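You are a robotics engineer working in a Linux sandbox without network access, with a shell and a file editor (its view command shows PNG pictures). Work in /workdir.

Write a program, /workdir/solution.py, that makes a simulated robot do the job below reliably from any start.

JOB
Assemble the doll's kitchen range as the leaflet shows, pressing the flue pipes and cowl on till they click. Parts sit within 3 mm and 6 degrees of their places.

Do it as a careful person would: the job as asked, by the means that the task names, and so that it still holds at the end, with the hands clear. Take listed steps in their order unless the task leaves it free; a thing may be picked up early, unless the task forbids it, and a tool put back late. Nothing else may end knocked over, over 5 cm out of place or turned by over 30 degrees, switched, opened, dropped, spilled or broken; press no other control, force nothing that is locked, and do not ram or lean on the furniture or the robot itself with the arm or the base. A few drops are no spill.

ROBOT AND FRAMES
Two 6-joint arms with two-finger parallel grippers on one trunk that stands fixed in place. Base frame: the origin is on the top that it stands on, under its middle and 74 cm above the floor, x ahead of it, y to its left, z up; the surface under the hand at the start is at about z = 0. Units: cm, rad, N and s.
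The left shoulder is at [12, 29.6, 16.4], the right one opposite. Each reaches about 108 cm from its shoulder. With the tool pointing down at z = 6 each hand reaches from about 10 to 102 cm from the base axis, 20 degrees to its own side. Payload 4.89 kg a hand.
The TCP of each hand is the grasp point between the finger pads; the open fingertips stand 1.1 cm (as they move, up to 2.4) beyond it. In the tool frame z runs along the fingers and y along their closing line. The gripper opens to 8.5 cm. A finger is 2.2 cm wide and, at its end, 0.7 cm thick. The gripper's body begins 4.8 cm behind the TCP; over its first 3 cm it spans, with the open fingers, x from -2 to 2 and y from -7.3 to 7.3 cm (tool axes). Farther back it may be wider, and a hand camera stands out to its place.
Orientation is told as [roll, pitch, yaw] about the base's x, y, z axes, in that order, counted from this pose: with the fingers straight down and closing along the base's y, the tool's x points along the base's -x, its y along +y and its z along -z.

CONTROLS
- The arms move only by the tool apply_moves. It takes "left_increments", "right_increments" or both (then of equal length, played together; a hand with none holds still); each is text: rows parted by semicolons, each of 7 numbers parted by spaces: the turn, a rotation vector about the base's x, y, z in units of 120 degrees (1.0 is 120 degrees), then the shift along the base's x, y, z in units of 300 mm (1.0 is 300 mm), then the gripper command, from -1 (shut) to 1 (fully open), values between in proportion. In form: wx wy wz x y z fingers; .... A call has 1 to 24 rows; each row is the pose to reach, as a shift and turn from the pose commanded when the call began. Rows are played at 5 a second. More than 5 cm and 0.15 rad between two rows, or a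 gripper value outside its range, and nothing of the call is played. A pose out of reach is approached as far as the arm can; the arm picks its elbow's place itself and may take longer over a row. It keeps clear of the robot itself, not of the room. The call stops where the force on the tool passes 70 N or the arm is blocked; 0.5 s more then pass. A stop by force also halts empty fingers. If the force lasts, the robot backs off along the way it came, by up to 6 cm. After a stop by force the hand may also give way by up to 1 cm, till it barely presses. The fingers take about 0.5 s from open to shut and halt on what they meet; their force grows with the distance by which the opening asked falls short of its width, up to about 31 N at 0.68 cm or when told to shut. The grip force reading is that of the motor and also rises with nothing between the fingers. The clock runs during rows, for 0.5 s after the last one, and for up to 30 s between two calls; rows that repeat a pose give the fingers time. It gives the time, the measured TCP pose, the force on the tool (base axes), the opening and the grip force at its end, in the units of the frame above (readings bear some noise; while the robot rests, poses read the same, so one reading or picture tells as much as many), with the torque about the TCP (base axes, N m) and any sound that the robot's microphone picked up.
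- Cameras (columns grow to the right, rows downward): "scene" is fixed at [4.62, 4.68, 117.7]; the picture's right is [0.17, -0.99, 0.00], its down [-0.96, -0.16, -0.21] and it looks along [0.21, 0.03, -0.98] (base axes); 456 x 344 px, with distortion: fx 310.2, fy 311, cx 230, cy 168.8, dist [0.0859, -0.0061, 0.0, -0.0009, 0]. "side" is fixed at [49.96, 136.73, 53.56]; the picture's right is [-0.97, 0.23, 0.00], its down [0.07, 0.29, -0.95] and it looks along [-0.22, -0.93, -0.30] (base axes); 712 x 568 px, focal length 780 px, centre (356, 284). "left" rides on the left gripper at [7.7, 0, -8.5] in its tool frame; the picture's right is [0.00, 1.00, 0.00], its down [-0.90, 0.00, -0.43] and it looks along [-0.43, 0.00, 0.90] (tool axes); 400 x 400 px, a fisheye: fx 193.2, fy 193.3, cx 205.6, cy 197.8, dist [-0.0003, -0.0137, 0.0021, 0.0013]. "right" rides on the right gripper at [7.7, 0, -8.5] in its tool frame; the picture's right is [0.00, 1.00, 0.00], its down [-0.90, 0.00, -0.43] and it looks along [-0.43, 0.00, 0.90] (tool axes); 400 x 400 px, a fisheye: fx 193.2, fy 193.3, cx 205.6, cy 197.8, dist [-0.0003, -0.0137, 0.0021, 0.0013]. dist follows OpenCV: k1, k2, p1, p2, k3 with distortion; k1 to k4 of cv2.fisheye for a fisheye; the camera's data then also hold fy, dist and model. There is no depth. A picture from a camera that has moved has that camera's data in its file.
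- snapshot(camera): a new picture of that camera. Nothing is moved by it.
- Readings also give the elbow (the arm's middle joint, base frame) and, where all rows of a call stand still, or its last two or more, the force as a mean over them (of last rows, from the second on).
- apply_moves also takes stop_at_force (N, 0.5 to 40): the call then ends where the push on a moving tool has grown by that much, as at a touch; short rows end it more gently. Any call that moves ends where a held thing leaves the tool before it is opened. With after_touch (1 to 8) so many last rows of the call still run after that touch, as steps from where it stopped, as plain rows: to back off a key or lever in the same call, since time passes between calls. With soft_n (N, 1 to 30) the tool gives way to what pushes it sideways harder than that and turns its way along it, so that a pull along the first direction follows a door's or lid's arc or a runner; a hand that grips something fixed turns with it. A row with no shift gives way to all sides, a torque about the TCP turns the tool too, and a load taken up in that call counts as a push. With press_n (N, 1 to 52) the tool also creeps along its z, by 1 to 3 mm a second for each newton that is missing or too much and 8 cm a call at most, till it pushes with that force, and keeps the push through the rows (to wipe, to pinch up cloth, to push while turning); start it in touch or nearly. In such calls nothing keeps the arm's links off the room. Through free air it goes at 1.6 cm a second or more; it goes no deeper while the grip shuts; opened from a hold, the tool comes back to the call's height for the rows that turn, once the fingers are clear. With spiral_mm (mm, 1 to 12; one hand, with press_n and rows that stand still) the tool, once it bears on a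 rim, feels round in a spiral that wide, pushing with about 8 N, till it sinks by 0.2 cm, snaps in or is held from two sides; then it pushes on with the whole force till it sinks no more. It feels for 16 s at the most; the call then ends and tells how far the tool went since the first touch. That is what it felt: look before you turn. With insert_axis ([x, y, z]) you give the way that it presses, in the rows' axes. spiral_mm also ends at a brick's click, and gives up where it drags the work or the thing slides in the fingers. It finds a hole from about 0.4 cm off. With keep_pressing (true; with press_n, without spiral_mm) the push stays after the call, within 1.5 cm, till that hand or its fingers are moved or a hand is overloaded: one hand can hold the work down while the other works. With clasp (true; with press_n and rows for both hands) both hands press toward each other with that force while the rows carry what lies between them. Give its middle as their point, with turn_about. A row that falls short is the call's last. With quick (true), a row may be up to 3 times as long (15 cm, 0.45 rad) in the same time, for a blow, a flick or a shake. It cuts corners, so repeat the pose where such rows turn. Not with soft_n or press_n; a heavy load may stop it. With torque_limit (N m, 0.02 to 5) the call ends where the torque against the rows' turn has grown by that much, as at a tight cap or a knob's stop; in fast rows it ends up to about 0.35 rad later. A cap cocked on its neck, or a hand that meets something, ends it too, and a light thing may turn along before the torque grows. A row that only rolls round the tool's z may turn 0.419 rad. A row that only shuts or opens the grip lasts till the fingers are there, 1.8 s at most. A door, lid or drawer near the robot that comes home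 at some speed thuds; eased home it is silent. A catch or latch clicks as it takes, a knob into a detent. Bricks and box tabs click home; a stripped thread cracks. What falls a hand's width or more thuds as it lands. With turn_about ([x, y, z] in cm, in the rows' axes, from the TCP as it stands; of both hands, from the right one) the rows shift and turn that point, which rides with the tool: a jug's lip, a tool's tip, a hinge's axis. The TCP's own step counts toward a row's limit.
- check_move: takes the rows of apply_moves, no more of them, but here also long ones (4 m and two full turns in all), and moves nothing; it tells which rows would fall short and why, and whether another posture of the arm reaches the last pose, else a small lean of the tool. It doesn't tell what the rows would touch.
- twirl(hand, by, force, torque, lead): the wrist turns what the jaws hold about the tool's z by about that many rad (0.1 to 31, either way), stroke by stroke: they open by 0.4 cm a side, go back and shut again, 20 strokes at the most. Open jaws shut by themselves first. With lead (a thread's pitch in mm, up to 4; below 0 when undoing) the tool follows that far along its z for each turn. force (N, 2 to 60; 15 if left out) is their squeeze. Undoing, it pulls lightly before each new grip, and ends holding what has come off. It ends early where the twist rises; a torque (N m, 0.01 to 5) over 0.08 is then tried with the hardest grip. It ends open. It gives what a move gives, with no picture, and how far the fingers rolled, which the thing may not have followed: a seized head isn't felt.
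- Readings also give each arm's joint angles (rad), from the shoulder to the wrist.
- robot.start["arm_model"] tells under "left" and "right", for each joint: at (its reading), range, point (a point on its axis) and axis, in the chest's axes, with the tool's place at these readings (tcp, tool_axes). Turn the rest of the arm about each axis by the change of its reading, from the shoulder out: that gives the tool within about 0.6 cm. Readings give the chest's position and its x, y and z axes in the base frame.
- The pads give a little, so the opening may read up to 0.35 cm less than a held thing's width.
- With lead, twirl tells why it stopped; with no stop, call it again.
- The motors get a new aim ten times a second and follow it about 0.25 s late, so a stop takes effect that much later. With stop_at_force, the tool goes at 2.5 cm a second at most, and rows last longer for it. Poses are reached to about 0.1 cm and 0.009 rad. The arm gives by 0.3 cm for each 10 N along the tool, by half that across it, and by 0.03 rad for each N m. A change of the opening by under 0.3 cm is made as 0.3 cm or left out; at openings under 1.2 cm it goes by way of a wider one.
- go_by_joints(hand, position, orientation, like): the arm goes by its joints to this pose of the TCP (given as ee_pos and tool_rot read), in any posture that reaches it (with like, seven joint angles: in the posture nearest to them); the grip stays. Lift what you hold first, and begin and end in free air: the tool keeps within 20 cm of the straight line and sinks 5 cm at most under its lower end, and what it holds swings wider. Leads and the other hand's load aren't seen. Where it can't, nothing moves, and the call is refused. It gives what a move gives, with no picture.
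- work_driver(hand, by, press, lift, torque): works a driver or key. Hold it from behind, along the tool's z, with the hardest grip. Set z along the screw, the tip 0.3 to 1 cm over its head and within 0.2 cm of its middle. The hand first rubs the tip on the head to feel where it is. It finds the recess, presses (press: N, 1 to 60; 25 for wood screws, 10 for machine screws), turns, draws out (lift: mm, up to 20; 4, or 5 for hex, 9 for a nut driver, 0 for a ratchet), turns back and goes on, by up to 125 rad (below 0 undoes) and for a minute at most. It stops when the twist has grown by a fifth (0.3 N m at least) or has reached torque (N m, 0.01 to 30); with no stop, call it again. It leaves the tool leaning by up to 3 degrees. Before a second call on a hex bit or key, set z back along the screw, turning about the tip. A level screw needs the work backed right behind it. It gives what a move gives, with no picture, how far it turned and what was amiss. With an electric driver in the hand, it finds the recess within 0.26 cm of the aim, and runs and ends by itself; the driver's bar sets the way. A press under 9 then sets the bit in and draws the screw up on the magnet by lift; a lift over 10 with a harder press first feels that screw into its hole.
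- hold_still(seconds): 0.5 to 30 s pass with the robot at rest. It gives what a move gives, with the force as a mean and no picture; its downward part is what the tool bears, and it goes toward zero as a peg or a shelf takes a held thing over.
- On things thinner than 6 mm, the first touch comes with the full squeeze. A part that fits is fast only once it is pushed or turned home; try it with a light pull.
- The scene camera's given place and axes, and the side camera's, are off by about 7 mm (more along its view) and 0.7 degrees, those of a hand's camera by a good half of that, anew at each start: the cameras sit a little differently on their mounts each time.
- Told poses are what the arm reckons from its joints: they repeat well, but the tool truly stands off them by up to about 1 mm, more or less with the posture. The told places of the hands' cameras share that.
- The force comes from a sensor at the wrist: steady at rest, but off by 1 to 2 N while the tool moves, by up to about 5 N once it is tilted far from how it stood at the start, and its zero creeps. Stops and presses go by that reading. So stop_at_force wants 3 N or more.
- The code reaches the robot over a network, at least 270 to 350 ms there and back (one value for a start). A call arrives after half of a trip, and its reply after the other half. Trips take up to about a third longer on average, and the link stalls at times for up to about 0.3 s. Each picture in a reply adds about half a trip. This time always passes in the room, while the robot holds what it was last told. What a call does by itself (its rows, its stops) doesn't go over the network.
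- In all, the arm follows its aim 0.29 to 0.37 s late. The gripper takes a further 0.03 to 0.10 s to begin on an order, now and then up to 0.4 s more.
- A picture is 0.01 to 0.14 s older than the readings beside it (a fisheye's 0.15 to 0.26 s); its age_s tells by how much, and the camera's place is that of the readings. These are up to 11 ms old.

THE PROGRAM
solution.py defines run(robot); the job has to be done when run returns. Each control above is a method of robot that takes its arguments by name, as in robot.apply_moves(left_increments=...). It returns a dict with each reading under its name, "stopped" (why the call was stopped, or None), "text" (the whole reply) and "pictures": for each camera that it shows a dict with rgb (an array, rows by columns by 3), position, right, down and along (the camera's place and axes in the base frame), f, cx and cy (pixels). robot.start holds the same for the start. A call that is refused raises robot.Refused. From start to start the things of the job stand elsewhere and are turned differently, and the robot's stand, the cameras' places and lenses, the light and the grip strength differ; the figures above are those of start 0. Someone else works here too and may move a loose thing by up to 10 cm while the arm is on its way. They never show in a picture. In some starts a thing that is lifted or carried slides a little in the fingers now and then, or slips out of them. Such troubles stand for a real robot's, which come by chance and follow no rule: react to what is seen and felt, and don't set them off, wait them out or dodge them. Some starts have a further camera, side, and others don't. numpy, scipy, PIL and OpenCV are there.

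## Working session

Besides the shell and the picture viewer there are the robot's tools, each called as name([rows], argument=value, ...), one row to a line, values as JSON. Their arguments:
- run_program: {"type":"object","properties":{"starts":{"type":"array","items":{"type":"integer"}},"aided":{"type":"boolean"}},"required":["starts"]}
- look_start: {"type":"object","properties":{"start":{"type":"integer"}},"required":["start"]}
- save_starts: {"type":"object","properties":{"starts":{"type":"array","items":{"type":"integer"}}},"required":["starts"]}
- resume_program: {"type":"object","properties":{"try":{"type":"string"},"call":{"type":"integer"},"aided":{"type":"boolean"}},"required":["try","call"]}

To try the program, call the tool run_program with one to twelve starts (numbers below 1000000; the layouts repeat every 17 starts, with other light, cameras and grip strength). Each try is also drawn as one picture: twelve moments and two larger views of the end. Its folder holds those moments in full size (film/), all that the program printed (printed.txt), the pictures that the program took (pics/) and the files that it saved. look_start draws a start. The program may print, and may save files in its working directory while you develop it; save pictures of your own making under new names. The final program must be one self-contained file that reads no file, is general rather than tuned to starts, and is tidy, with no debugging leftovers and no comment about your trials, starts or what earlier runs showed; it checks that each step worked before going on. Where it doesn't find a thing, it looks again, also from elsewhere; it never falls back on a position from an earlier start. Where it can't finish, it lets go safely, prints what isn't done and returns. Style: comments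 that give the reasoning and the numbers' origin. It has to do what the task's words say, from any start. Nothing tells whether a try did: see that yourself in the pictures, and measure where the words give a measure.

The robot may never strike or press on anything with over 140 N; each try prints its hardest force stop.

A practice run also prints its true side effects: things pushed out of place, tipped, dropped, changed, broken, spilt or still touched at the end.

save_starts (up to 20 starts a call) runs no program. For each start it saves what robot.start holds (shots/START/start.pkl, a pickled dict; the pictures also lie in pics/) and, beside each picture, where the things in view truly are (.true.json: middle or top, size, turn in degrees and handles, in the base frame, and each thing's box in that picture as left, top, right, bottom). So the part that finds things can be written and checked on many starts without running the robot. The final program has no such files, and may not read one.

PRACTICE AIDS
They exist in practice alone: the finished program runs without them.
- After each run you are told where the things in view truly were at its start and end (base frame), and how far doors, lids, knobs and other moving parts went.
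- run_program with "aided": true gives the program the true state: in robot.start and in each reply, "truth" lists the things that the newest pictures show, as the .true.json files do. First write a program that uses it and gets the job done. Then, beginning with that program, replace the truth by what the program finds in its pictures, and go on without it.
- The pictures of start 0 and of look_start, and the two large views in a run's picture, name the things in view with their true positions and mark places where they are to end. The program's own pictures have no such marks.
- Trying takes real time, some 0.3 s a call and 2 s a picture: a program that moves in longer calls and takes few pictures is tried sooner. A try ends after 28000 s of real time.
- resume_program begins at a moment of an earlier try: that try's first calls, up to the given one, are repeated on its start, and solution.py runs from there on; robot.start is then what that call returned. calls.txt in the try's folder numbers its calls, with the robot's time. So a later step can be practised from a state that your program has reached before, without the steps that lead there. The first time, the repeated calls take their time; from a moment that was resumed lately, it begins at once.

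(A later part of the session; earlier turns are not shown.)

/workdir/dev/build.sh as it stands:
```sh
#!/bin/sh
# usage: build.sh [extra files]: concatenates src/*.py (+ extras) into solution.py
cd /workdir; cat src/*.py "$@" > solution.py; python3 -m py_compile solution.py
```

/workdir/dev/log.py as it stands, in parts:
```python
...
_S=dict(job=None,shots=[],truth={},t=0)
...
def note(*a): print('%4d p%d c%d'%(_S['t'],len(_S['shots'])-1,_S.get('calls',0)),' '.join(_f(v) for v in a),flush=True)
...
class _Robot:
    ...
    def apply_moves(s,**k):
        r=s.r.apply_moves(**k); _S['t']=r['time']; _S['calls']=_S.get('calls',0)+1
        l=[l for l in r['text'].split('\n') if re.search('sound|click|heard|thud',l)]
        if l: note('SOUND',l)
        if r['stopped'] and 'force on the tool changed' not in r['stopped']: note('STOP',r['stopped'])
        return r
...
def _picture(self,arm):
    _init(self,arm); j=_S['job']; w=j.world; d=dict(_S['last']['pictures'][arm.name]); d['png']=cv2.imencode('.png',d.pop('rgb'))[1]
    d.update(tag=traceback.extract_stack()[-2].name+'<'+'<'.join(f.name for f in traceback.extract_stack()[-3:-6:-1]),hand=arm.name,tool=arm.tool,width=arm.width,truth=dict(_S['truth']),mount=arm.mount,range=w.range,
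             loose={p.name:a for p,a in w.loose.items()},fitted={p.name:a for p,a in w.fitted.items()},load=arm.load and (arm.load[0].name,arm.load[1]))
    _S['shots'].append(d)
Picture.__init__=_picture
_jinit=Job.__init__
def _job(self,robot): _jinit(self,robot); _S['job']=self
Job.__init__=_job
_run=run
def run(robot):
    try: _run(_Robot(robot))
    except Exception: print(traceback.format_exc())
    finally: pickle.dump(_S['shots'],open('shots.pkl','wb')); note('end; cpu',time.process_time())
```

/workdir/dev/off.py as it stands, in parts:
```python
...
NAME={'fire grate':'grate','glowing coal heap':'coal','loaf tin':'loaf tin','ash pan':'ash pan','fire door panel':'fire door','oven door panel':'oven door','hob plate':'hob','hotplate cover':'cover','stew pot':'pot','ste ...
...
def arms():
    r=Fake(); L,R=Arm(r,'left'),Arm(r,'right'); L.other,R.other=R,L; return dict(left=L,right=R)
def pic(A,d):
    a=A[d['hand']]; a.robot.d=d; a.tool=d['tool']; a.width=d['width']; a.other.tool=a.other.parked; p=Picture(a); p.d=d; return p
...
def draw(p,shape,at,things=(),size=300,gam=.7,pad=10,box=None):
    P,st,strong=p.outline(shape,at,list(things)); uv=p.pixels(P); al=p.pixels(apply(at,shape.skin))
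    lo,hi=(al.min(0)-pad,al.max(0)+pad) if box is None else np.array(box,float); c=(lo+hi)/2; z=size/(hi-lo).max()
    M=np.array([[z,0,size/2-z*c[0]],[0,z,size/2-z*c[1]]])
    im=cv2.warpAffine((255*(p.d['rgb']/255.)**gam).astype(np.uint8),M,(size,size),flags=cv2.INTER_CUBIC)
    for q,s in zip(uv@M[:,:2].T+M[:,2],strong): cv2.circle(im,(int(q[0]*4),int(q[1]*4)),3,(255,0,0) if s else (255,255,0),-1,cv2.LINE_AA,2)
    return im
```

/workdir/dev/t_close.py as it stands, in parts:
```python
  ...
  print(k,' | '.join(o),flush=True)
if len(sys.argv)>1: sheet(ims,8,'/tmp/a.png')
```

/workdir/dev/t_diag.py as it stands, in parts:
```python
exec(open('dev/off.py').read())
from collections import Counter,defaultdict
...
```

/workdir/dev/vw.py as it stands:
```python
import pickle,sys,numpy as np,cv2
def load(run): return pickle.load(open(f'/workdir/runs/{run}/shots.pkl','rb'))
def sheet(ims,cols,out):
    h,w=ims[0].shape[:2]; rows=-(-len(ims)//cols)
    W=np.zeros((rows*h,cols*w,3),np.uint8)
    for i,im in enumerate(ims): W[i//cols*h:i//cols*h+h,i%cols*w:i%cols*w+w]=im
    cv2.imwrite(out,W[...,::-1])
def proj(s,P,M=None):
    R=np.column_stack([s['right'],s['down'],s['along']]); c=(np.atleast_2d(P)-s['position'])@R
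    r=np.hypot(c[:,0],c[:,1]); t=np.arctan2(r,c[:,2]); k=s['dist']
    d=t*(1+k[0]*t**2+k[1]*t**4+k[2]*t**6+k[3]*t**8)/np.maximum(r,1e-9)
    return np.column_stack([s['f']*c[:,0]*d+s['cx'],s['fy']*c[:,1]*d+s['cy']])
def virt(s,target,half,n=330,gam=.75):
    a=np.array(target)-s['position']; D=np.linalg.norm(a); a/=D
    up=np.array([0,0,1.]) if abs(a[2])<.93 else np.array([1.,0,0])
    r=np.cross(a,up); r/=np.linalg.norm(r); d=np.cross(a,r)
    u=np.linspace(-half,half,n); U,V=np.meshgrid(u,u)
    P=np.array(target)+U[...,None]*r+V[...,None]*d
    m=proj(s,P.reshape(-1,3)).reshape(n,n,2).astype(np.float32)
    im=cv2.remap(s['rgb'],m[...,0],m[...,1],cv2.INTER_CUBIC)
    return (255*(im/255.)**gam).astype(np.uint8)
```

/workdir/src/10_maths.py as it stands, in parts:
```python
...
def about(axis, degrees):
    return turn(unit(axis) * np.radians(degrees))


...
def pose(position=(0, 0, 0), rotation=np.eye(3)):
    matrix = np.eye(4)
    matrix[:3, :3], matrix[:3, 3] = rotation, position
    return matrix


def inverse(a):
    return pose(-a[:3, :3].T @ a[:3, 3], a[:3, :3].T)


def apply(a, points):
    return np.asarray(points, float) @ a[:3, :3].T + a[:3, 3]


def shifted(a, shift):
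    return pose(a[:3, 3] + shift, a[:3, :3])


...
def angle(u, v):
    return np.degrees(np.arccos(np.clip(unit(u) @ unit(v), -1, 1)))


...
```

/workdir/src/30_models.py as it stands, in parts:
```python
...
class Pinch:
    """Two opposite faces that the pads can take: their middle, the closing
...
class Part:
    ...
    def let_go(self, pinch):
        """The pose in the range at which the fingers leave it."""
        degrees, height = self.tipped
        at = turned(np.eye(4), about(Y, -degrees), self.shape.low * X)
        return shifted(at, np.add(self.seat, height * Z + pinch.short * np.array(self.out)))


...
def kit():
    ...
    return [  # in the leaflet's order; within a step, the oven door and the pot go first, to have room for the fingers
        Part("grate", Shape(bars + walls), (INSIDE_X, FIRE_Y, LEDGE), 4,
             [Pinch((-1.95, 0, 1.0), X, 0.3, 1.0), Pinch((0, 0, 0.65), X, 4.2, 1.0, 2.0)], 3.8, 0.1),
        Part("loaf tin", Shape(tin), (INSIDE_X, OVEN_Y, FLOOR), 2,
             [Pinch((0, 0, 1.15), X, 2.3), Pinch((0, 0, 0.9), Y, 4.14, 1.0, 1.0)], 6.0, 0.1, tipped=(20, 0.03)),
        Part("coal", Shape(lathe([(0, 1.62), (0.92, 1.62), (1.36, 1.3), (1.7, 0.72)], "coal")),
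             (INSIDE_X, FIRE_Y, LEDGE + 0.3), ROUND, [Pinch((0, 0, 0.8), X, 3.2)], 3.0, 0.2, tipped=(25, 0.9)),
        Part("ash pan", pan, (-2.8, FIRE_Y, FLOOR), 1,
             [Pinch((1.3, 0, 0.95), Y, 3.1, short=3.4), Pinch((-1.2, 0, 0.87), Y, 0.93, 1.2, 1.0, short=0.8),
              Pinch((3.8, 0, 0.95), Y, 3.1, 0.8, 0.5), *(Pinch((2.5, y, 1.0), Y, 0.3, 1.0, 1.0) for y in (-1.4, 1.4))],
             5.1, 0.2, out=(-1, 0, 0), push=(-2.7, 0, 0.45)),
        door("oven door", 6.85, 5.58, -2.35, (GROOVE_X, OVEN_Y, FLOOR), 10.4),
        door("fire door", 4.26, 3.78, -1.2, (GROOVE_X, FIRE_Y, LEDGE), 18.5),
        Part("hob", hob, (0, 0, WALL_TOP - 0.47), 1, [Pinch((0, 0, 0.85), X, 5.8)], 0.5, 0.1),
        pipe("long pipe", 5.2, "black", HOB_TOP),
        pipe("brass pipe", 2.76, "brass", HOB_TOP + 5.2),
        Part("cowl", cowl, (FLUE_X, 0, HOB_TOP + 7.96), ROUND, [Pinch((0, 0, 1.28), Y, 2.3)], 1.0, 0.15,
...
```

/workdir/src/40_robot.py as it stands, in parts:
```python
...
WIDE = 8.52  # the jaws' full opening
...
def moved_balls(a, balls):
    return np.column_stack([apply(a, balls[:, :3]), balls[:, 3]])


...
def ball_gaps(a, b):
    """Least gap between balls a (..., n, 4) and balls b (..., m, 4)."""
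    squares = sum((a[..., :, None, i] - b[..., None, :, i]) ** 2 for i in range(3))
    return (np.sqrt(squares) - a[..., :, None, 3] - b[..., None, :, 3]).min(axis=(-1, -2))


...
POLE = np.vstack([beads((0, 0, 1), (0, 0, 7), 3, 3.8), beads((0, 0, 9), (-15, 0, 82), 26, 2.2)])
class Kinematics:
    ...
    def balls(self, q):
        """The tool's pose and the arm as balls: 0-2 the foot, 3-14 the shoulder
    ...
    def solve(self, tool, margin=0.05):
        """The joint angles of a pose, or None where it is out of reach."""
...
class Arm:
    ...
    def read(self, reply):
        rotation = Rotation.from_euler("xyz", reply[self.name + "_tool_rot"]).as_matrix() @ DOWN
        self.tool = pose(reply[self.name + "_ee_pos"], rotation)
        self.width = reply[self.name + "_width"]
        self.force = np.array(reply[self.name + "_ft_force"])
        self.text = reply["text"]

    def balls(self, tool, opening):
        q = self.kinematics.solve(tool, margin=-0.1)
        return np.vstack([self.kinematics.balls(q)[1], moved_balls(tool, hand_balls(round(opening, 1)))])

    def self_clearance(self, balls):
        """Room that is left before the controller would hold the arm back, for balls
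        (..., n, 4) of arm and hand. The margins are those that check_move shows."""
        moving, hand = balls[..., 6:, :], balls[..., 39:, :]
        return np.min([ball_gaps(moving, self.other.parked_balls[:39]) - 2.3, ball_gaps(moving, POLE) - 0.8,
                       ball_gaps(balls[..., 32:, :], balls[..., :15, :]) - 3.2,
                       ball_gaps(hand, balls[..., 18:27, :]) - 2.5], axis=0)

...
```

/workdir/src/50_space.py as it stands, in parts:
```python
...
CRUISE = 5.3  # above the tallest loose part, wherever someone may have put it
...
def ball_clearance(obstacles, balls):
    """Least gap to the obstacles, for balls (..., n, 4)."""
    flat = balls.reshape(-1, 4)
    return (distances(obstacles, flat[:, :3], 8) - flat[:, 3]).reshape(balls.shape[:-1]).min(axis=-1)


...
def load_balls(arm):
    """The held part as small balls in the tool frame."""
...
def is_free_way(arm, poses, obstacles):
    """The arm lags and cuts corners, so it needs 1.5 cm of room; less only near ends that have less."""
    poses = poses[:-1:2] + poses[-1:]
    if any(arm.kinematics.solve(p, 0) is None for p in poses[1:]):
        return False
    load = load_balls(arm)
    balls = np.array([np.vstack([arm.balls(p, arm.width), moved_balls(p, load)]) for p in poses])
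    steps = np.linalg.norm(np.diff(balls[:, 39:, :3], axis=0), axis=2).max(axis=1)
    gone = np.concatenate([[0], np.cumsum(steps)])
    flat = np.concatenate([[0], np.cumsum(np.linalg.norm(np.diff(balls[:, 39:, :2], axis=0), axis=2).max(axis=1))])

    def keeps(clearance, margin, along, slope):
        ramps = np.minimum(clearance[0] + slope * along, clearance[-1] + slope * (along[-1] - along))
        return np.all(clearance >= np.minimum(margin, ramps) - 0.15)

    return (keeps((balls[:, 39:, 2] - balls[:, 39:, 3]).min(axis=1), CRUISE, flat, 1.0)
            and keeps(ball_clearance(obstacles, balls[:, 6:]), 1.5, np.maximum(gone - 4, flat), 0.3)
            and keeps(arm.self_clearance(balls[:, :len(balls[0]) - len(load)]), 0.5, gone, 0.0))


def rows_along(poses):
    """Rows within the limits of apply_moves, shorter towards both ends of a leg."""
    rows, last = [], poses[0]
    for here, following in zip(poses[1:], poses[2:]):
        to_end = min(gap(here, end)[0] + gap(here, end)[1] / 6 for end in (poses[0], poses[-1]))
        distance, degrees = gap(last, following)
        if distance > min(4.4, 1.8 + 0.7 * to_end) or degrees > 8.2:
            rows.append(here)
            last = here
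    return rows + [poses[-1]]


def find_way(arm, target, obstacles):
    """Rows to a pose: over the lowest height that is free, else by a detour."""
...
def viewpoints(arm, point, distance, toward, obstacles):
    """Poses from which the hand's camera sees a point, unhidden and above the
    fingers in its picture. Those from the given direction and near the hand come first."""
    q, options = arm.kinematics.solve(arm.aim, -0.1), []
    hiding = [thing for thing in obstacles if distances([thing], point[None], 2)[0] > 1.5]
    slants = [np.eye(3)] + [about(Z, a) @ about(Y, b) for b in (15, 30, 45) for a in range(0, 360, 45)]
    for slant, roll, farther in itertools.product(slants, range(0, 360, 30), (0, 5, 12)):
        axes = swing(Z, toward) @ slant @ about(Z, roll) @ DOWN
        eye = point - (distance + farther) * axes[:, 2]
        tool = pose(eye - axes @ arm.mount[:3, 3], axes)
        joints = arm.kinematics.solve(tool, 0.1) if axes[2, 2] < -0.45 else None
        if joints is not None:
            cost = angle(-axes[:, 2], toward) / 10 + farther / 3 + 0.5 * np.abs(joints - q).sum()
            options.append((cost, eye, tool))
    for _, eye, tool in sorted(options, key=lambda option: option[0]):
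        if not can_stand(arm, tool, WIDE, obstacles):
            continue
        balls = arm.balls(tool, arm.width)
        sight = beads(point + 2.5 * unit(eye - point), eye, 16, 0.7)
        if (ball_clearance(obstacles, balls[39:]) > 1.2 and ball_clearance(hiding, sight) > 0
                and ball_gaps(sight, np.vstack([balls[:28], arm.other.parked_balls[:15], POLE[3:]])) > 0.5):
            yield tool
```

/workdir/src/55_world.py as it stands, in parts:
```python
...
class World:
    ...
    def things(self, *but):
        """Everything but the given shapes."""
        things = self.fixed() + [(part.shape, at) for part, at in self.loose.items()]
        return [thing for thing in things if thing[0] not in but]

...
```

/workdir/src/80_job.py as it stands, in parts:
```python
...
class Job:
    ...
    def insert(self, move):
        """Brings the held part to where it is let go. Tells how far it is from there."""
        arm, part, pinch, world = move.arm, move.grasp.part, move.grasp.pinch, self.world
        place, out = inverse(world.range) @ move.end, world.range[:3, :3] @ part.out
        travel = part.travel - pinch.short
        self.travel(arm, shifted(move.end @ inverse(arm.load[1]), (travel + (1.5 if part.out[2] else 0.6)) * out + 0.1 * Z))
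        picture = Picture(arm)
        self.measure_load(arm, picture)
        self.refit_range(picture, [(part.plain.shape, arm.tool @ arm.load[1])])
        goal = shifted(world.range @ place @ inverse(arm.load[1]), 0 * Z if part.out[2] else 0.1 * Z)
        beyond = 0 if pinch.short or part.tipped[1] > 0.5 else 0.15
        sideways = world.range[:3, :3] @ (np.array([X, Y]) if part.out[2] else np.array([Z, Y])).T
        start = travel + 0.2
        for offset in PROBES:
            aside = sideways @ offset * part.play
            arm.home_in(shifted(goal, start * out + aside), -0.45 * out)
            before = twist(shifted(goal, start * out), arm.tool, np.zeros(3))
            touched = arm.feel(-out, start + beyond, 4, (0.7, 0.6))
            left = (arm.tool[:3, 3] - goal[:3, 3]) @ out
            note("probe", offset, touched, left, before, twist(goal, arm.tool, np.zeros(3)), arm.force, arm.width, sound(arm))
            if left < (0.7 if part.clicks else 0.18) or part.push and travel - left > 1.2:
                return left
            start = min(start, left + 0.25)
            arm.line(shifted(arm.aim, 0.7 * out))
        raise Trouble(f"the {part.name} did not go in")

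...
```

run_program(starts=[10,5,0], aided=true)

```text
start 10: the program ran to its end; ended at 354 s after 154 calls; force stops 0; side effects: range pan is still touched; picture: runs/010_start10/film.png
truly, at the start (base frame, cm): fire grate middle [11.0, 11.6, 0.7], turned 104.0 degrees; glowing coal heap middle [6.2, 24.6, 0.9], turned 39.0 degrees; loaf tin middle [20.1, 36.3, 2.0], turned -166.0 degrees; ash pan middle [38.8, 23.7, 1.8], turned 90.0 degrees; fire door panel middle [46.2, 31.8, 1.3], turned 67.0 degrees; oven door panel middle [37.0, 32.0, 3.7], turned -90.0 degrees; hob plate middle [41.4, 1.1, 1.9], turned -64.0 degrees; hotplate cover middle [23.0, -11.6, 2.0], turned 8.0 degrees; stew pot middle [21.3, -30.1, 2.2], turned -105.0 degrees; stew pot lid middle [12.4, -5.5, 1.0], turned 55.0 degrees; tiny kettle middle [43.1, -14.9, 3.0], turned 7.0 degrees; long flue pipe middle [45.8, -10.1, 1.7], turned -139.0 degrees; brass flue pipe middle [36.6, -19.7, 1.7], turned 139.0 degrees; flue cowl middle [32.9, 13.3, 2.0], turned -7.0 degrees; range leaflet middle [60.9, 4.9, 13.3], turned -90.0 degrees; beige project board middle [33.5, 7.0, 1.1], turned -90.0 degrees
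truly, at the end (base frame, cm): fire grate middle [25.5, 10.8, 6.2], turned -89.0 degrees; glowing coal heap middle [25.4, 10.7, 6.7], turned -8.0 degrees; loaf tin middle [25.3, 4.7, 4.8], turned -91.0 degrees; ash pan middle [38.8, 23.7, 5.8], turned 89.0 degrees; fire door panel middle [46.2, 31.8, 1.3], turned 67.0 degrees; oven door panel middle [37.0, 32.0, 3.7], turned -90.0 degrees; hob plate middle [41.4, 1.1, 1.9], turned -64.0 degrees; hotplate cover middle [23.0, -11.6, 2.0], turned 8.0 degrees; stew pot middle [21.3, -30.1, 2.2], turned -106.0 degrees; stew pot lid middle [12.4, -5.5, 1.0], turned 55.0 degrees; tiny kettle middle [43.1, -14.9, 3.0], turned 7.0 degrees; long flue pipe middle [45.8, -10.1, 1.7], turned -139.0 degrees; brass flue pipe middle [36.6, -19.7, 1.7], turned 139.0 degrees; flue cowl middle [32.9, 13.3, 2.0], turned -7.0 degrees; beige project board middle [33.5, 7.0, 1.1], turned -90.0 degrees; range body middle [24.2, 7.0, 5.1], turned -90.0 degrees
.01 0.01 -0.02|-0.0 0.0 0.0]
 248 p33 c103 probe (0.00 0.00) True 0.09 [-0.08 0.01 0.00|0.3 0.1 0.2] [-0.02 -0.03 0.09|0.2 -0.3 0.2] (0.80 1.10 -0.20) 2.33 
 262 p35 c111 range 0.66 [0.02 0.05 0.01|0.0 -0.0 -0.0]
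 262 p35 c111 check loaf tin 0.68 [-0.09 0.04 0.04|-0.3 -5.8 -1.0]
 267 p36 c113 inspect coal 0.72 (0.06 0.33)
 267 p36 c113 move coal right True (0 0 0.80) 1.00 0.04 24.98
 272 p37 c115 hover 0.77 0.62 [0.15 -0.05 0.02|0.1 -0.1 0.0]
 284 p37 c121 down False [0.04 -0.01 -0.01|-0.0 0.4 0.0] (1.20 -0.40 0.30)
 285 p37 c122 shut 3.15 3.20 (1.00 -0.80 0.50)
 288 p38 c124 load 0.66 [0.03 0.01 -0.17|-0.1 -3.1 -0.0]
 292 p39 c126 load 0.52 [0.12 0.00 -0.17|-0.3 -4.0 -0.0]
 292 p39 c126 range 0.73 [-0.03 -0.06 -0.01|0.1 0.0 0.0]
 304 p39 c131 probe (0.00 0.00) False 0.15 [-0.03 0.03 -0.00|-0.0 0.0 0.4] [-0.01 0.01 0.15|-0.0 0.0 0.4] (1.20 1.50 2.10) 3.15 
 318 p41 c139 range 0.68 [0.00 0.05 0.00|0.0 -0.0 0.0]
 318 p41 c139 check coal 0.47 [-0.14 0.03 0.23|-6.5 -1.1 -0.0]
 323 p42 c141 inspect ash pan 0.52 (0.21 2.71)
 323 p42 c141 move ash pan right True (1.30 0 0.95) 0.00 0.45 0.06
 336 p43 c145 hover 0.64 0.48 [-0.12 -0.02 -0.02|0.4 -1.1 0.3]
 349 p43 c151 down False [0.06 -0.01 -0.04|-0.3 0.1 -0.1] (1.10 -0.20 0.20)
 350 p43 c152 shut 3.44 3.10 (0.90 -0.20 0.20)
 353 p44 c154 load 0.66 [0.01 0.00 0.00|-0.9 0.9 -0.7]
 353 p44 c154 trouble no free way was found for the right arm
Traceback (most recent call last):
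  File "solution.py", line 1769, in fit_part
    left = self.insert(move)
  File "solution.py", line 1682, in insert
    self.travel(arm, shifted(move.end @ inverse(arm.load[1]), (travel + (1.5 if part.out[2] else 0.6)) * out + 0.1 * Z))
    ~~~~~~~~~~~^^^^^^^^^^^^^^^^^^^^^^^^^^^^^^^^^^^^^^^^^^^^^^^^^^^^^^^^^^^^^^^^^^^^^^^^^^^^^^^^^^^^^^^^^^^^^^^^^^^^^^^^^
  File "solution.py", line 1516, in travel
    raise Trouble(f"no free way was found for the {arm.name} arm")
<run_path>.Trouble: no free way was found for the right arm

During handling of the above exception, another exception occurred:

Traceback (most recent call last):
  File "solution.py", line 1840, in run
    try: _run(_Robot(robot))
         ~~~~^^^^^^^^^^^^^^^
  File "solution.py", line 1802, in run
    if not job.fit_part(part):
           ~~~~~~~~~~~~^^^^^^
  File "solution.py", line 1779, in fit_part
    self.recover(part)
    ~~~~~~~~~~~~^^^^^^
  File "solution.py", line 1785, in recover
    raise Trouble("still held")
<run_path>.Trouble: still held

 353 p44 c154 end; cpu 59.30

start 5: the program ran to its end; ended at 343 s after 155 calls; force stops 0; side effects: range pan is still touched; picture: runs/010_start5/film.png
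truly, at the start (base frame, cm): fire grate middle [9.6, 8.1, 0.7], turned -73.0 degrees; glowing coal heap middle [27.3, 29.9, 1.8], turned 82.0 degrees; loaf tin middle [20.6, 31.9, 2.0], turned -25.0 degrees; ash pan middle [39.3, -5.2, 1.8], turned -55.0 degrees; fire door panel middle [31.2, 26.3, 1.3], turned -158.0 degrees; oven door panel middle [37.0, 22.0, 3.7], turned -90.0 degrees; hob plate middle [43.6, 12.8, 1.9], turned 97.0 degrees; hotplate cover middle [11.2, -13.5, 1.1], turned -179.0 degrees; stew pot middle [24.2, -27.2, 2.2], turned 149.0 degrees; stew pot lid middle [5.4, -9.7, 1.0], turned 0.0 degrees; tiny kettle middle [32.8, -13.7, 3.0], turned 94.0 degrees; long flue pipe middle [41.4, -23.5, 1.7], turned 130.0 degrees; brass flue pipe middle [42.0, -27.1, 1.7], turned -167.0 degrees; flue cowl middle [46.1, -7.7, 2.0], turned 135.0 degrees; range leaflet middle [60.2, 1.8, 13.3], turned -89.0 degrees; beige project board middle [33.5, -3.0, 1.1], turned -90.0 degrees
truly, at the end (base frame, cm): fire grate middle [25.4, 0.8, 6.2], turned 90.0 degrees; glowing coal heap middle [25.4, 0.6, 6.7], turned 9.0 degrees; loaf tin middle [25.4, -5.3, 4.8], turned 90.0 degrees; ash pan middle [39.3, -5.2, 5.7], turned -57.0 degrees; fire door panel middle [31.2, 26.3, 1.3], turned -158.0 degrees; oven door panel middle [37.0, 22.0, 3.7], turned -90.0 degrees; hob plate middle [43.6, 12.8, 1.9], turned 97.0 degrees; hotplate cover middle [11.2, -13.5, 1.1], turned -179.0 degrees; stew pot middle [24.2, -27.2, 2.2], turned 149.0 degrees; stew pot lid middle [5.4, -9.7, 1.0], turned 0.0 degrees; tiny kettle middle [32.8, -13.7, 3.0], turned 94.0 degrees; long flue pipe middle [41.4, -23.5, 1.7], turned 130.0 degrees; brass flue pipe middle [42.0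, -27.1, 1.7], turned -167.0 degrees; flue cowl middle [46.1, -7.7, 2.0], turned 135.0 degrees; beige project board middle [33.5, -3.0, 1.1], turned -90.0 degrees; range body middle [24.3, -3.0, 5.1], turned -90.0 degrees
4 -0.01|-0.0 0.0 0.0]
 247 p35 c106 probe (0.00 0.00) True 0.06 [-0.01 -0.03 0.04|0.1 0.4 -0.1] [0.02 -0.02 0.06|0.1 0.4 -0.1] (-0.90 -0.10 0.50) 2.32 
 261 p37 c114 range 0.75 [-0.02 0.08 0.02|0.0 -0.0 -0.0]
 261 p37 c114 check loaf tin 0.74 [0.02 0.05 0.05|-1.0 -5.1 0.1]
 265 p38 c116 inspect coal 0.70 (0.16 0.42)
 265 p38 c116 move coal right True (0 0 0.80) 1.00 0.13 24.99
 270 p39 c118 hover 0.70 0.63 [0.16 -0.01 0.03|0.0 -0.1 -0.0]
 282 p39 c124 down False [-0.03 -0.09 -0.04|0.1 0.1 0.0] (-0.20 0.10 0.10)
 284 p39 c125 shut 3.16 3.20 (-0.60 -0.20 -0.30)
 286 p40 c127 load 0.68 [-0.03 0.02 -0.05|-0.2 3.1 0.0]
 290 p41 c129 load 0.52 [0.04 0.00 -0.05|-0.2 -0.5 0.0]
 290 p41 c129 range 0.79 [0.02 -0.08 -0.03|0.0 0.0 0.0]
 302 p41 c134 probe (0.00 0.00) False -0.02 [0.09 0.01 -0.01|0.0 -0.0 -0.3] [0.04 -0.06 -0.02|0.0 -0.0 -0.3] (-1.30 -0.40 -0.60) 3.16 
 315 p43 c142 range 0.74 [-0.03 0.04 0.01|0.0 0.0 0.0]
 315 p43 c142 check coal 0.61 [-0.16 0.01 0.26|-0.5 -9.9 0.0]
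 319 p44 c144 inspect ash pan 0.69 (0.18 1.74)
 319 p44 c144 move ash pan right True (1.30 0 0.95) 0.00 0.15 0.13
 326 p45 c146 hover 0.65 0.55 [-0.06 -0.06 -0.03|-1.2 0.5 -1.5]
 338 p45 c152 down False [0.00 -0.06 0.02|-0.2 0.1 0.0] (-0.60 -0.10 0.10)
 340 p45 c153 shut 3.44 3.10 (-0.60 -0.20 1.30)
 342 p46 c155 load 0.73 [0.03 -0.01 0.01|-0.0 0.8 1.7]
 342 p46 c155 trouble no free way was found for the right arm
Traceback (most recent call last):
  File "solution.py", line 1769, in fit_part
    left = self.insert(move)
  File "solution.py", line 1682, in insert
    self.travel(arm, shifted(move.end @ inverse(arm.load[1]), (travel + (1.5 if part.out[2] else 0.6)) * out + 0.1 * Z))
    ~~~~~~~~~~~^^^^^^^^^^^^^^^^^^^^^^^^^^^^^^^^^^^^^^^^^^^^^^^^^^^^^^^^^^^^^^^^^^^^^^^^^^^^^^^^^^^^^^^^^^^^^^^^^^^^^^^^^
  File "solution.py", line 1516, in travel
    raise Trouble(f"no free way was found for the {arm.name} arm")
<run_path>.Trouble: no free way was found for the right arm

During handling of the above exception, another exception occurred:

Traceback (most recent call last):
  File "solution.py", line 1840, in run
    try: _run(_Robot(robot))
         ~~~~^^^^^^^^^^^^^^^
  File "solution.py", line 1802, in run
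    if not job.fit_part(part):
           ~~~~~~~~~~~~^^^^^^
  File "solution.py", line 1779, in fit_part
    self.recover(part)
    ~~~~~~~~~~~~^^^^^^
  File "solution.py", line 1785, in recover
    raise Trouble("still held")
<run_path>.Trouble: still held

 342 p46 c155 end; cpu 56.68

start 0: the program ran to its end; ended at 235 s after 105 calls; force stops 0; side effects: none; picture: runs/010_start0/film.png
truly, at the start (base frame, cm): fire grate middle [18.4, 20.5, 1.6], turned 178.0 degrees; glowing coal heap middle [22.4, 37.9, 1.8], turned -165.0 degrees; loaf tin middle [2.7, 26.9, 1.1], turned 163.0 degrees; ash pan middle [28.0, 25.9, 1.8], turned 50.0 degrees; fire door panel middle [38.3, 39.8, 1.3], turned -114.0 degrees; oven door panel middle [37.0, 32.0, 3.7], turned -90.0 degrees; hob plate middle [39.1, 19.5, 1.9], turned -90.0 degrees; hotplate cover middle [10.4, -16.1, 1.1], turned 139.0 degrees; stew pot middle [23.2, -30.3, 2.2], turned 165.0 degrees; stew pot lid middle [9.9, 10.8, 1.0], turned -76.0 degrees; tiny kettle middle [43.6, 5.9, 3.0], turned -128.0 degrees; long flue pipe middle [38.9, -2.9, 1.7], turned -162.0 degrees; brass flue pipe middle [34.7, -16.2, 1.7], turned -116.0 degrees; flue cowl middle [41.4, -13.8, 2.0], turned -12.0 degrees; range leaflet middle [61.4, 2.4, 13.3], turned -90.0 degrees; beige project board middle [33.5, 7.0, 1.1], turned -90.0 degrees
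truly, at the end (base frame, cm): fire grate middle [25.4, 10.7, 6.2], turned 0.0 degrees; glowing coal heap middle [22.4, 37.9, 1.8], turned -165.0 degrees; loaf tin middle [2.7, 26.9, 1.1], turned 163.0 degrees; ash pan middle [28.0, 25.9, 1.8], turned 50.0 degrees; fire door panel middle [38.3, 39.8, 1.3], turned -114.0 degrees; oven door panel middle [37.0, 32.0, 3.7], turned -90.0 degrees; hob plate middle [39.1, 19.5, 1.9], turned -90.0 degrees; hotplate cover middle [10.4, -16.1, 1.1], turned 139.0 degrees; stew pot middle [23.2, -30.3, 2.2], turned 165.0 degrees; stew pot lid middle [9.9, 10.8, 1.0], turned -76.0 degrees; tiny kettle middle [43.6, 5.9, 3.0], turned -128.0 degrees; long flue pipe middle [38.9, -2.9, 1.7], turned -162.0 degrees; brass flue pipe middle [34.7, -16.2, 1.7], turned -116.0 degrees; flue cowl middle [41.4, -13.8, 2.0], turned -12.0 degrees; range body middle [24.2, 7.0, 5.1], turned -90.0 degrees; beige project board middle [33.5, 7.0, 1.1], turned -90.0 degrees
  47 p11 c26 calibrated left 0.75 5 (25.11 6.98 0.88)
  79 p16 c38 calibrated right 0.73 5 (25.14 7.07 0.89)
 136 p24 c54 inspect grate 0.71 (0.03 2.53)
 136 p24 c54 move grate right True (-1.95 0 1.00) 0.30 0.96 0.04
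 139 p25 c56 hover 0.76 0.69 [0.00 0.04 -0.03|0.4 0.3 -0.1]
 151 p25 c62 down False [-0.01 0.01 -0.05|0.2 -0.2 -0.1] (-0.70 0.30 0.10)
 153 p25 c63 shut 0.29 0.30 (-0.60 0.10 0.20)
 155 p26 c65 load 0.91 [-0.00 0.02 -0.01|0.1 -0.7 0.1]
 164 p27 c68 load 0.66 [0.06 0.00 -0.07|0.3 -0.2 -0.0]
 164 p27 c68 range 0.76 [0.08 -0.07 -0.00|0.1 -0.0 -0.1]
 176 p27 c73 probe (0.00 0.00) True 0.10 [0.00 0.02 0.06|-0.1 0.1 -0.3] [-0.00 0.02 0.10|-0.2 0.1 -0.3] (0.10 -0.10 0.70) 0.29 
 191 p29 c81 range 0.72 [-0.02 -0.04 0.02|-0.0 0.0 0.1]
 191 p29 c81 check grate 0.62 [0.06 0.04 -0.10|0.5 -1.8 0.0]
 195 p29 c82 trouble the right arm fell short
 200 p29 c85 trouble the right arm fell short
 205 p29 c88 trouble the right arm fell short
 210 p29 c91 trouble the right arm fell short
 215 p29 c94 trouble the right arm fell short
 221 p29 c97 trouble the right arm fell short
 226 p29 c100 trouble the right arm fell short
 231 p29 c103 trouble the right arm fell short
The loaf tin is not fitted.
 234 p29 c105 end; cpu 53.07
```

```bash
cd /workdir && cat >> dev/off.py <<'E'
K=kit(); PARTS={p.name:p for p in K}; TRUE={v:k for k,v in NAME.items()}
def shot(run,i,A=None,cache={}):
    if run not in cache: cache[run]=load(run)
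    d=cache[run][i]; A=A or arms()
    if 'rgb' not in d: d['rgb']=cv2.imdecode(d['png'],1)
    A[d['hand']].mount=d['mount']; p=pic(A,d); W=World(); W.range=d['range']
    W.loose={PARTS[n]:a for n,a in d['loose'].items()}; W.fitted={PARTS[n]:a for n,a in d['fitted'].items()}
    p.W=W; p.load=d['load'] and (PARTS[d['load'][0]],d['tool']@d['load'][1]); return p
E
cat > dev/show.py <<'E'
# show.py run:index[:part] ... -> /tmp/a.png, crops with the believed pose drawn
exec(open('dev/off.py').read())
ims=[]; size=int(os.environ.get('S',300)); cols=int(os.environ.get('C',4))
for a in sys.argv[1:]:
    r,i,*n=a.split(':'); r=[d[14:] for d in glob.glob('/workdir/runs/%03d_start%s'%tuple([int(r.split('/')[0]),r.split('/')[1]]))][0]
    for j in i.split(','):
        p=shot(r,int(j)); W=p.W
        if n and n[0]=='all': ims.append(cv2.resize((255*(p.d['rgb']/255.)**.7).astype(np.uint8),(size,size),interpolation=cv2.INTER_CUBIC)); continue
        part=PARTS[n[0]] if n else p.load[0]
        at=p.load[1] if p.load and p.load[0] is part else W.loose[part] if part in W.loose else W.range@W.fitted.get(part,pose(part.seat))
        im=draw(p,part.shape,at,W.things(part.shape),size=size,pad=int(os.environ.get('P',20))); cv2.putText(im,j,(3,14),0,.5,(0,255,0),1); ims.append(im)
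        t=p.d['truth'].get(TRUE[part.name]); print(r,j,p.d['tag'],t and (t['centre'],t['yaw'],t['tilt']))
sheet(ims,cols,'/tmp/a.png')
E
head -22 runs/010_start10/printed.txt | cut -c1-200; head -22 runs/010_start5/printed.txt | cut -c1-200; ./py dev/show.py "10/10:34,35:loaf tin" "10/10:40,41:coal" "10/5:36,37:loaf tin" "10/5:42,43:coal" 10/10:27,33,39,44; grep -A3 -n "short" runs/010_start0/calls.txt | head -20 | cut -c1-600
```

```text
  45 p11 c25 calibrated left 0.78 5 (25.18 7.00 0.92)
  76 p16 c37 calibrated right 0.69 5 (25.19 7.04 0.90)
 133 p24 c53 inspect grate 0.76 (0.07 0.32)
 133 p24 c53 move grate right True (-1.95 0 1.00) 0.30 0.47 0.04
 137 p25 c55 hover 0.73 0.63 [-0.02 0.06 -0.01|-0.4 0.5 0.1]
 150 p25 c61 down False [0.00 -0.01 -0.03|0.3 -0.2 0.0] (0.60 -0.30 -0.20)
 152 p25 c62 shut 0.30 0.30 (0.30 -0.10 -0.30)
 154 p26 c64 load 0.86 [-0.01 0.01 -0.05|0.5 -0.4 0.2]
 164 p27 c67 load 0.64 [0.03 0.00 -0.05|0.7 -0.2 -0.2]
 164 p27 c67 range 0.76 [-0.01 -0.07 0.02|-0.0 0.0 -0.1]
 176 p27 c72 probe (0.00 0.00) True 0.10 [-0.05 -0.00 -0.04|0.1 -0.1 0.2] [-0.05 0.03 0.10|0.1 -0.1 0.2] (0.40 0.30 0.60) 0.30 
 190 p29 c80 range 0.72 [0.02 -0.02 0.00|-0.0 0.0 -0.0]
 190 p29 c80 check grate 0.65 [-0.02 0.10 -0.09|0.4 -0.9 0.2]
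 195 p30 c82 inspect loaf tin 0.62 (0.05 3.95)
 195 p30 c82 move loaf tin right True (0 0 1.15) 0.30 2.71 19.98
 206 p31 c85 hover 0.66 0.47 [-0.09 0.00 0.01|0.7 0.3 -1.1]
 218 p31 c91 down False [0.00 -0.03 -0.03|-0.0 0.2 -0.1] (0.40 -0.20 -0.20)
 219 p31 c92 shut 2.33 2.30 (0.50 0.00 0.40)
 222 p32 c94 load 0.55 [-0.07 -0.00 -0.02|-0.5 -0.5 0.7]
 233 p33 c97 load 0.65 [-0.05 -0.01 -0.02|-0.3 -3.0 -0.1]
 233 p33 c97 range 0.70 [-0.01 0.01 -0.02|-0.0 0.0 0.0]
 248 p33 c103 probe (0.00 0.00) True 0.09 [-0.08 0.01 0.00|0.3 0.1 0.2] [-0.02 -0.03 0.09|0.2 -0.3 0.2] (0.80 1.10 -0.20) 2.33 
  45 p11 c25 calibrated left 0.77 5 (25.20 -3.00 0.91)
  76 p16 c37 calibrated right 0.75 5 (25.17 -2.95 0.90)
 132 p24 c53 inspect grate 0.85 (0.09 0.69)
 132 p24 c53 move grate right True (-1.95 0 1.00) 0.30 0.23 0.06
 138 p25 c55 hover 0.79 0.72 [0.04 -0.02 0.00|0.1 0.3 0.1]
 150 p25 c61 down False [-0.02 -0.06 -0.02|-0.2 0.1 -0.0] (-0.50 -0.10 0.10)
 152 p25 c62 shut 0.28 0.30 (-0.50 0.30 0.00)
 154 p26 c64 load 0.79 [-0.02 0.02 0.00|0.7 -0.3 0.5]
 164 p27 c67 load 0.80 [0.05 0.00 -0.10|-0.6 -0.3 -0.6]
 164 p27 c67 range 0.85 [0.08 -0.02 0.01|0.1 0.0 -0.2]
 175 p27 c72 probe (0.00 0.00) True 0.08 [-0.02 0.02 -0.00|0.3 0.1 -0.0] [-0.03 0.03 0.08|0.2 0.1 0.1] (-0.30 -0.20 0.80) 0.28 
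 190 p29 c80 range 0.77 [0.01 0.01 0.01|0.0 0.0 0.1]
 190 p29 c80 check grate 0.69 [-0.01 0.10 -0.09|0.2 -1.1 -0.4]
 194 p30 c82 inspect loaf tin 0.67 (0.11 11.46)
 197 p31 c84 inspect loaf tin 0.63 (0.14 10.52)
 200 p32 c86 inspect loaf tin 0.60 (0.19 2.12)
 200 p32 c86 move loaf tin right True (0 0 1.15) 0.30 0.67 20.01
 207 p33 c88 hover 0.68 0.52 [-0.06 -0.04 0.01|0.8 -0.4 -2.0]
 219 p33 c94 down False [-0.02 -0.01 0.02|-0.1 0.0 -0.2] (-0.70 0.00 -0.20)
 220 p33 c95 shut 2.32 2.30 (-0.80 0.00 0.10)
 223 p34 c97 load 0.69 [-0.08 0.01 0.03|-0.1 -0.2 1.4]
 233 p35 c100 load 0.69 [-0.01 0.00 -0.04|-0.1 -1.3 -0.6]
010_start10 34 look<check<fit_part<run ([25.3, 4.7, 4.8], -91.0, 0)
010_start10 35 look<check<fit_part<run ([25.3, 4.7, 4.8], -91.0, 0)
010_start10 40 look<check<fit_part<run ([25.4, 10.7, 6.7], -8.0, 0)
010_start10 41 look<check<fit_part<run ([25.4, 10.7, 6.7], -8.0, 0)
010_start5 36 look<check<fit_part<run ([25.4, -5.3, 4.8], 90.0, 0)
010_start5 37 look<check<fit_part<run ([25.4, -5.3, 4.8], 90.0, 0)
010_start5 42 look<check<fit_part<run ([25.4, 0.6, 6.7], 9.0, 0)
010_start5 43 look<check<fit_part<run ([25.4, 0.6, 6.7], 9.0, 0)
010_start10 27 insert<fit_part<run<run ([25.4, 10.9, 11.5], -90.0, 0)
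010_start10 33 insert<fit_part<run<run ([25.1, 4.6, 12.7], -90.0, 21)
010_start10 39 insert<fit_part<run<run ([25.0, 10.9, 12.6], -7.0, 26)
010_start10 44 take<fit_part<run<run ([38.8, 23.7, 5.8], 89.0, 0)
```

View /tmp/a.png

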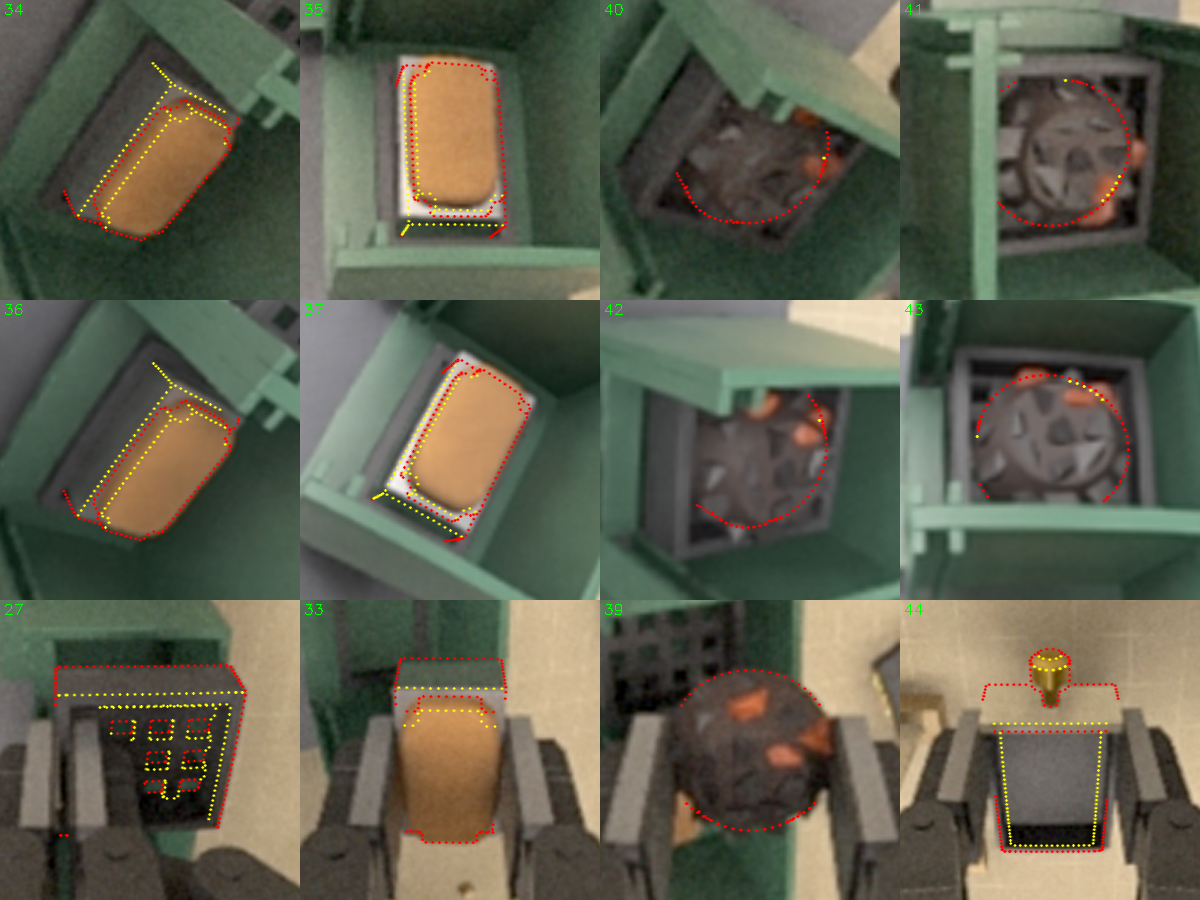

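```bash
cd /workdir && sed -n 80,88p runs/010_start0/calls.txt | cut -c1-500; ls runs/010_start0
```

```text
80 191.3 s apply_moves
81 191.7 s snapshot
82 195.6 s apply_moves
83 197.1 s apply_moves
84 199.0 s apply_moves
85 200.7 s apply_moves
86 202.2 s apply_moves
87 204.0 s apply_moves
88 205.8 s apply_moves
calls.txt
film
film.png
pics
printed.txt
shots.pkl
solution.py
```

```bash
cd /workdir && cat > /tmp/d.py <<'E'
exec(open('dev/off.py').read())
A=arms(); p=shot('010_start0',29,A); W=p.W; a=p.arm; a.aim=a.tool; print(a.name)
part=PARTS['loaf tin']; pt=apply(W.loose[part],part.shape.centre)
for tool in itertools.islice(viewpoints(a,pt,17,about(Z,20)@about(Y,25)@Z,W.things()),4):
    rows=find_way(a,tool,W.things())
    if rows: break
for r in rows:
    b=a.balls(r,WIDE); mv=b[6:]
    print(r[:3,3].round(1),r[:3,2].round(2),a.kinematics.solve(r).round(2),round(ball_gaps(mv,a.other.parked_balls[:39]),1),round(ball_gaps(mv,POLE),1), round(ball_gaps(b[32:],b[:15]),1))
A=arms(); p=shot('010_start10',44,A); W=p.W; a=p.arm; a.aim=a.tool; a.load=PARTS['ash pan'],p.d['load'][1]
part=a.load[0]; T=shifted(W.range@part.let_go(part.pinches[0])@inverse(a.load[1]),-X*2.3+.1*Z)
obs=W.things(); print(T[:3,3],a.kinematics.solve(T))
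for h in(0,1,2,3,4,6,8,10,14): 
    t=shifted(T,h*Z); b=a.balls(t,a.width); print(h,ball_clearance(obs,b[6:39]).round(2),ball_clearance(obs,b[39:]).round(2),ball_clearance(obs,moved_balls(t,load_balls(a))).round(2),a.self_clearance(b).round(2))
E
./py /tmp/d.py
```

```text
right
[31.2  8.  16. ] [ 0.22  0.36 -0.91] [0.83 0.1  2.16 2.69 1.49 0.85] 29.6 18.0 21.9
[30.  12.1 15.7] [ 0.11  0.32 -0.94] [0.88 0.19 2.01 2.52 1.46 0.89] 25.8 18.8 24.8
[28.2 15.9 15.5] [ 0.01  0.26 -0.97] [0.93 0.27 1.85 2.34 1.42 0.93] 21.9 18.0 26.9
[25.8 19.3 15.4] [-0.09  0.19 -0.98] [0.98 0.35 1.7  2.16 1.39 0.97] 17.9 16.1 28.1
[23.  22.3 15.4] [-0.18  0.11 -0.98] [1.03 0.44 1.55 1.99 1.35 1.01] 13.9 14.0 28.4
[19.8 24.8 15.5] [-0.27  0.02 -0.96] [1.08 0.52 1.4  1.81 1.32 1.05] 9.8 11.9 28.3
[16.2 26.8 15.7] [-0.34 -0.07 -0.94] [1.13 0.6  1.25 1.63 1.28 1.09] 5.7 9.7 28.3
[13.7 27.9 15.9] [-0.39 -0.13 -0.91] [1.16 0.66 1.15 1.52 1.26 1.11] 3.0 8.2 28.3
[13.  28.1 16. ] [-0.4  -0.14 -0.91] [1.17 0.67 1.12 1.49 1.26 1.12] 2.3 7.7 28.3
[13.  28.1 12. ] [-0.4  -0.14 -0.91] [1.17 0.7  1.18 1.57 1.26 1.12] 2.8 7.3 28.3
[13.  28.1  8.7] [-0.4  -0.14 -0.91] [1.17 0.73 1.22 1.64 1.26 1.12] 2.4 6.9 28.3
[13.  28.1  6.7] [-0.4  -0.14 -0.91] [1.17 0.75 1.24 1.68 1.26 1.12] 2.3 6.6 28.3
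[13.  28.1  6. ] [-0.4  -0.14 -0.91] [1.17 0.76 1.25 1.69 1.26 1.12] 2.4 6.5 28.3
[13.  28.1  6. ] [-0.4  -0.14 -0.91] [1.17 0.76 1.25 1.69 1.26 1.12] 2.4 6.5 28.3
[17.941 10.69   6.299] [1.098 0.317 1.99  2.309 1.572 1.098]
0 2.1 1.52 -0.2 9.37
1 2.1 1.51 0.32 9.62
2 2.1 1.75 0.37 9.77
3 2.1 2.53 0.59 9.97
4 2.1 3.1 0.59 10.23
6 2.1 3.29 0.73 10.57
8 2.1 4.0 2.35 10.98
10 2.1 4.0 4.29 11.42
14 2.1 4.0 7.7 11.9
```

```bash
cd /workdir && python3 - <<'E'
s=open('src/50_space.py').read()
a=s.index('    steps = np.linalg.norm(np.diff(balls[:, 39:, :3]'); b=s.index('def rows_along')
s=s[:a]+'''    moves = np.diff(balls[:, 39:, :3], axis=0)
    gone, flat = (np.insert(np.cumsum(np.linalg.norm(moves[..., :n], axis=2).max(axis=1)), 0, 0) for n in (3, 2))

    def keeps(clearance, margin, slope, rise):
        """The room that is asked for grows from each end, after a first rise."""
        ramps = [clearance[end] + slope * np.maximum(abs(gone - gone[end]) - rise, abs(flat - flat[end])) for end in (0, -1)]
        return np.all(clearance >= np.minimum(margin, np.minimum(*ramps)) - 0.15)

    return (keeps((balls[:, 39:, 2] - balls[:, 39:, 3]).min(axis=1), CRUISE, 1.0, np.inf)
            and keeps(ball_clearance(obstacles, balls[:, 6:]), 1.5, 0.3, 6)
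            and keeps(arm.self_clearance(balls[:, :len(balls[0]) - len(load)]), 0.5, 0, 0))


'''+s[b:]
s=s.replace('''        if (ball_clearance(obstacles, balls[39:]) > 1.2 and''','''        if (arm.self_clearance(balls) > 1.5 and ball_clearance(obstacles, balls[39:]) > 1.2 and''')
open('src/50_space.py','w').write(s)
s=open('src/40_robot.py').read()
s=s.replace("self.other.parked_balls[:39]) - 2.3","self.other.parked_balls[:39]) - 3.0")
open('src/40_robot.py','w').write(s)
s=open('src/30_models.py').read()
s=s.replace("Pinch((1.3, 0, 0.95), Y, 3.1, short=3.4)","Pinch((-0.12, 0, 1.2), Y, 3.44, short=1.9)")
open('src/30_models.py','w').write(s)
s=open('src/80_job.py').read()
s=s.replace("part.clicks else 0.18)","part.clicks else 0.23)")
open('src/80_job.py','w').write(s)
s=open('dev/log.py').read()
s=s.replace("        if r['stopped'] and","        if 'out of reach' in r['text']: note('SHORT',[l for l in r['text'].split('\\n') if 'out of reach' in l])\n        if r['stopped'] and")
s=s.replace("    _S['shots'].append(d)\n","""    _S['shots'].append(d)
    N={'grate':'fire grate','coal':'glowing coal heap','fire door':'fire door panel','oven door':'oven door panel','hob':'hob plate','cover':'hotplate cover','pot':'stew pot','lid':'stew pot lid','kettle':'tiny kettle','long pipe':'long flue pipe','brass pipe':'brass flue pipe','cowl':'flue cowl'}
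    now={t['name']:t for t in _S['last'].get('truth') or []}
    if arm.load and N.get(arm.load[0].name,arm.load[0].name) in now:
        p=arm.load[0]; t=now[N.get(p.name,p.name)]; at=arm.tool@arm.load[1]
        note('   TRUTH held',np.array(t['centre'])-apply(at,p.shape.centre),'tilt',t['tilt'],int(round(angle(at[:3,2],Z))))
    if 'check' in d['tag'] and w.fitted:
        p=list(w.fitted)[-1]; t=now.get(N.get(p.name,p.name))
        if t: note('   TRUTH seat',np.array(t['centre'])-apply(w.range,np.add(p.seat,p.shape.centre)),'yaw',t['yaw'],'tilt',t['tilt'])
""")
open('dev/log.py','w').write(s)
E
dev/build.sh dev/log.py
```

```text
(no output)
```

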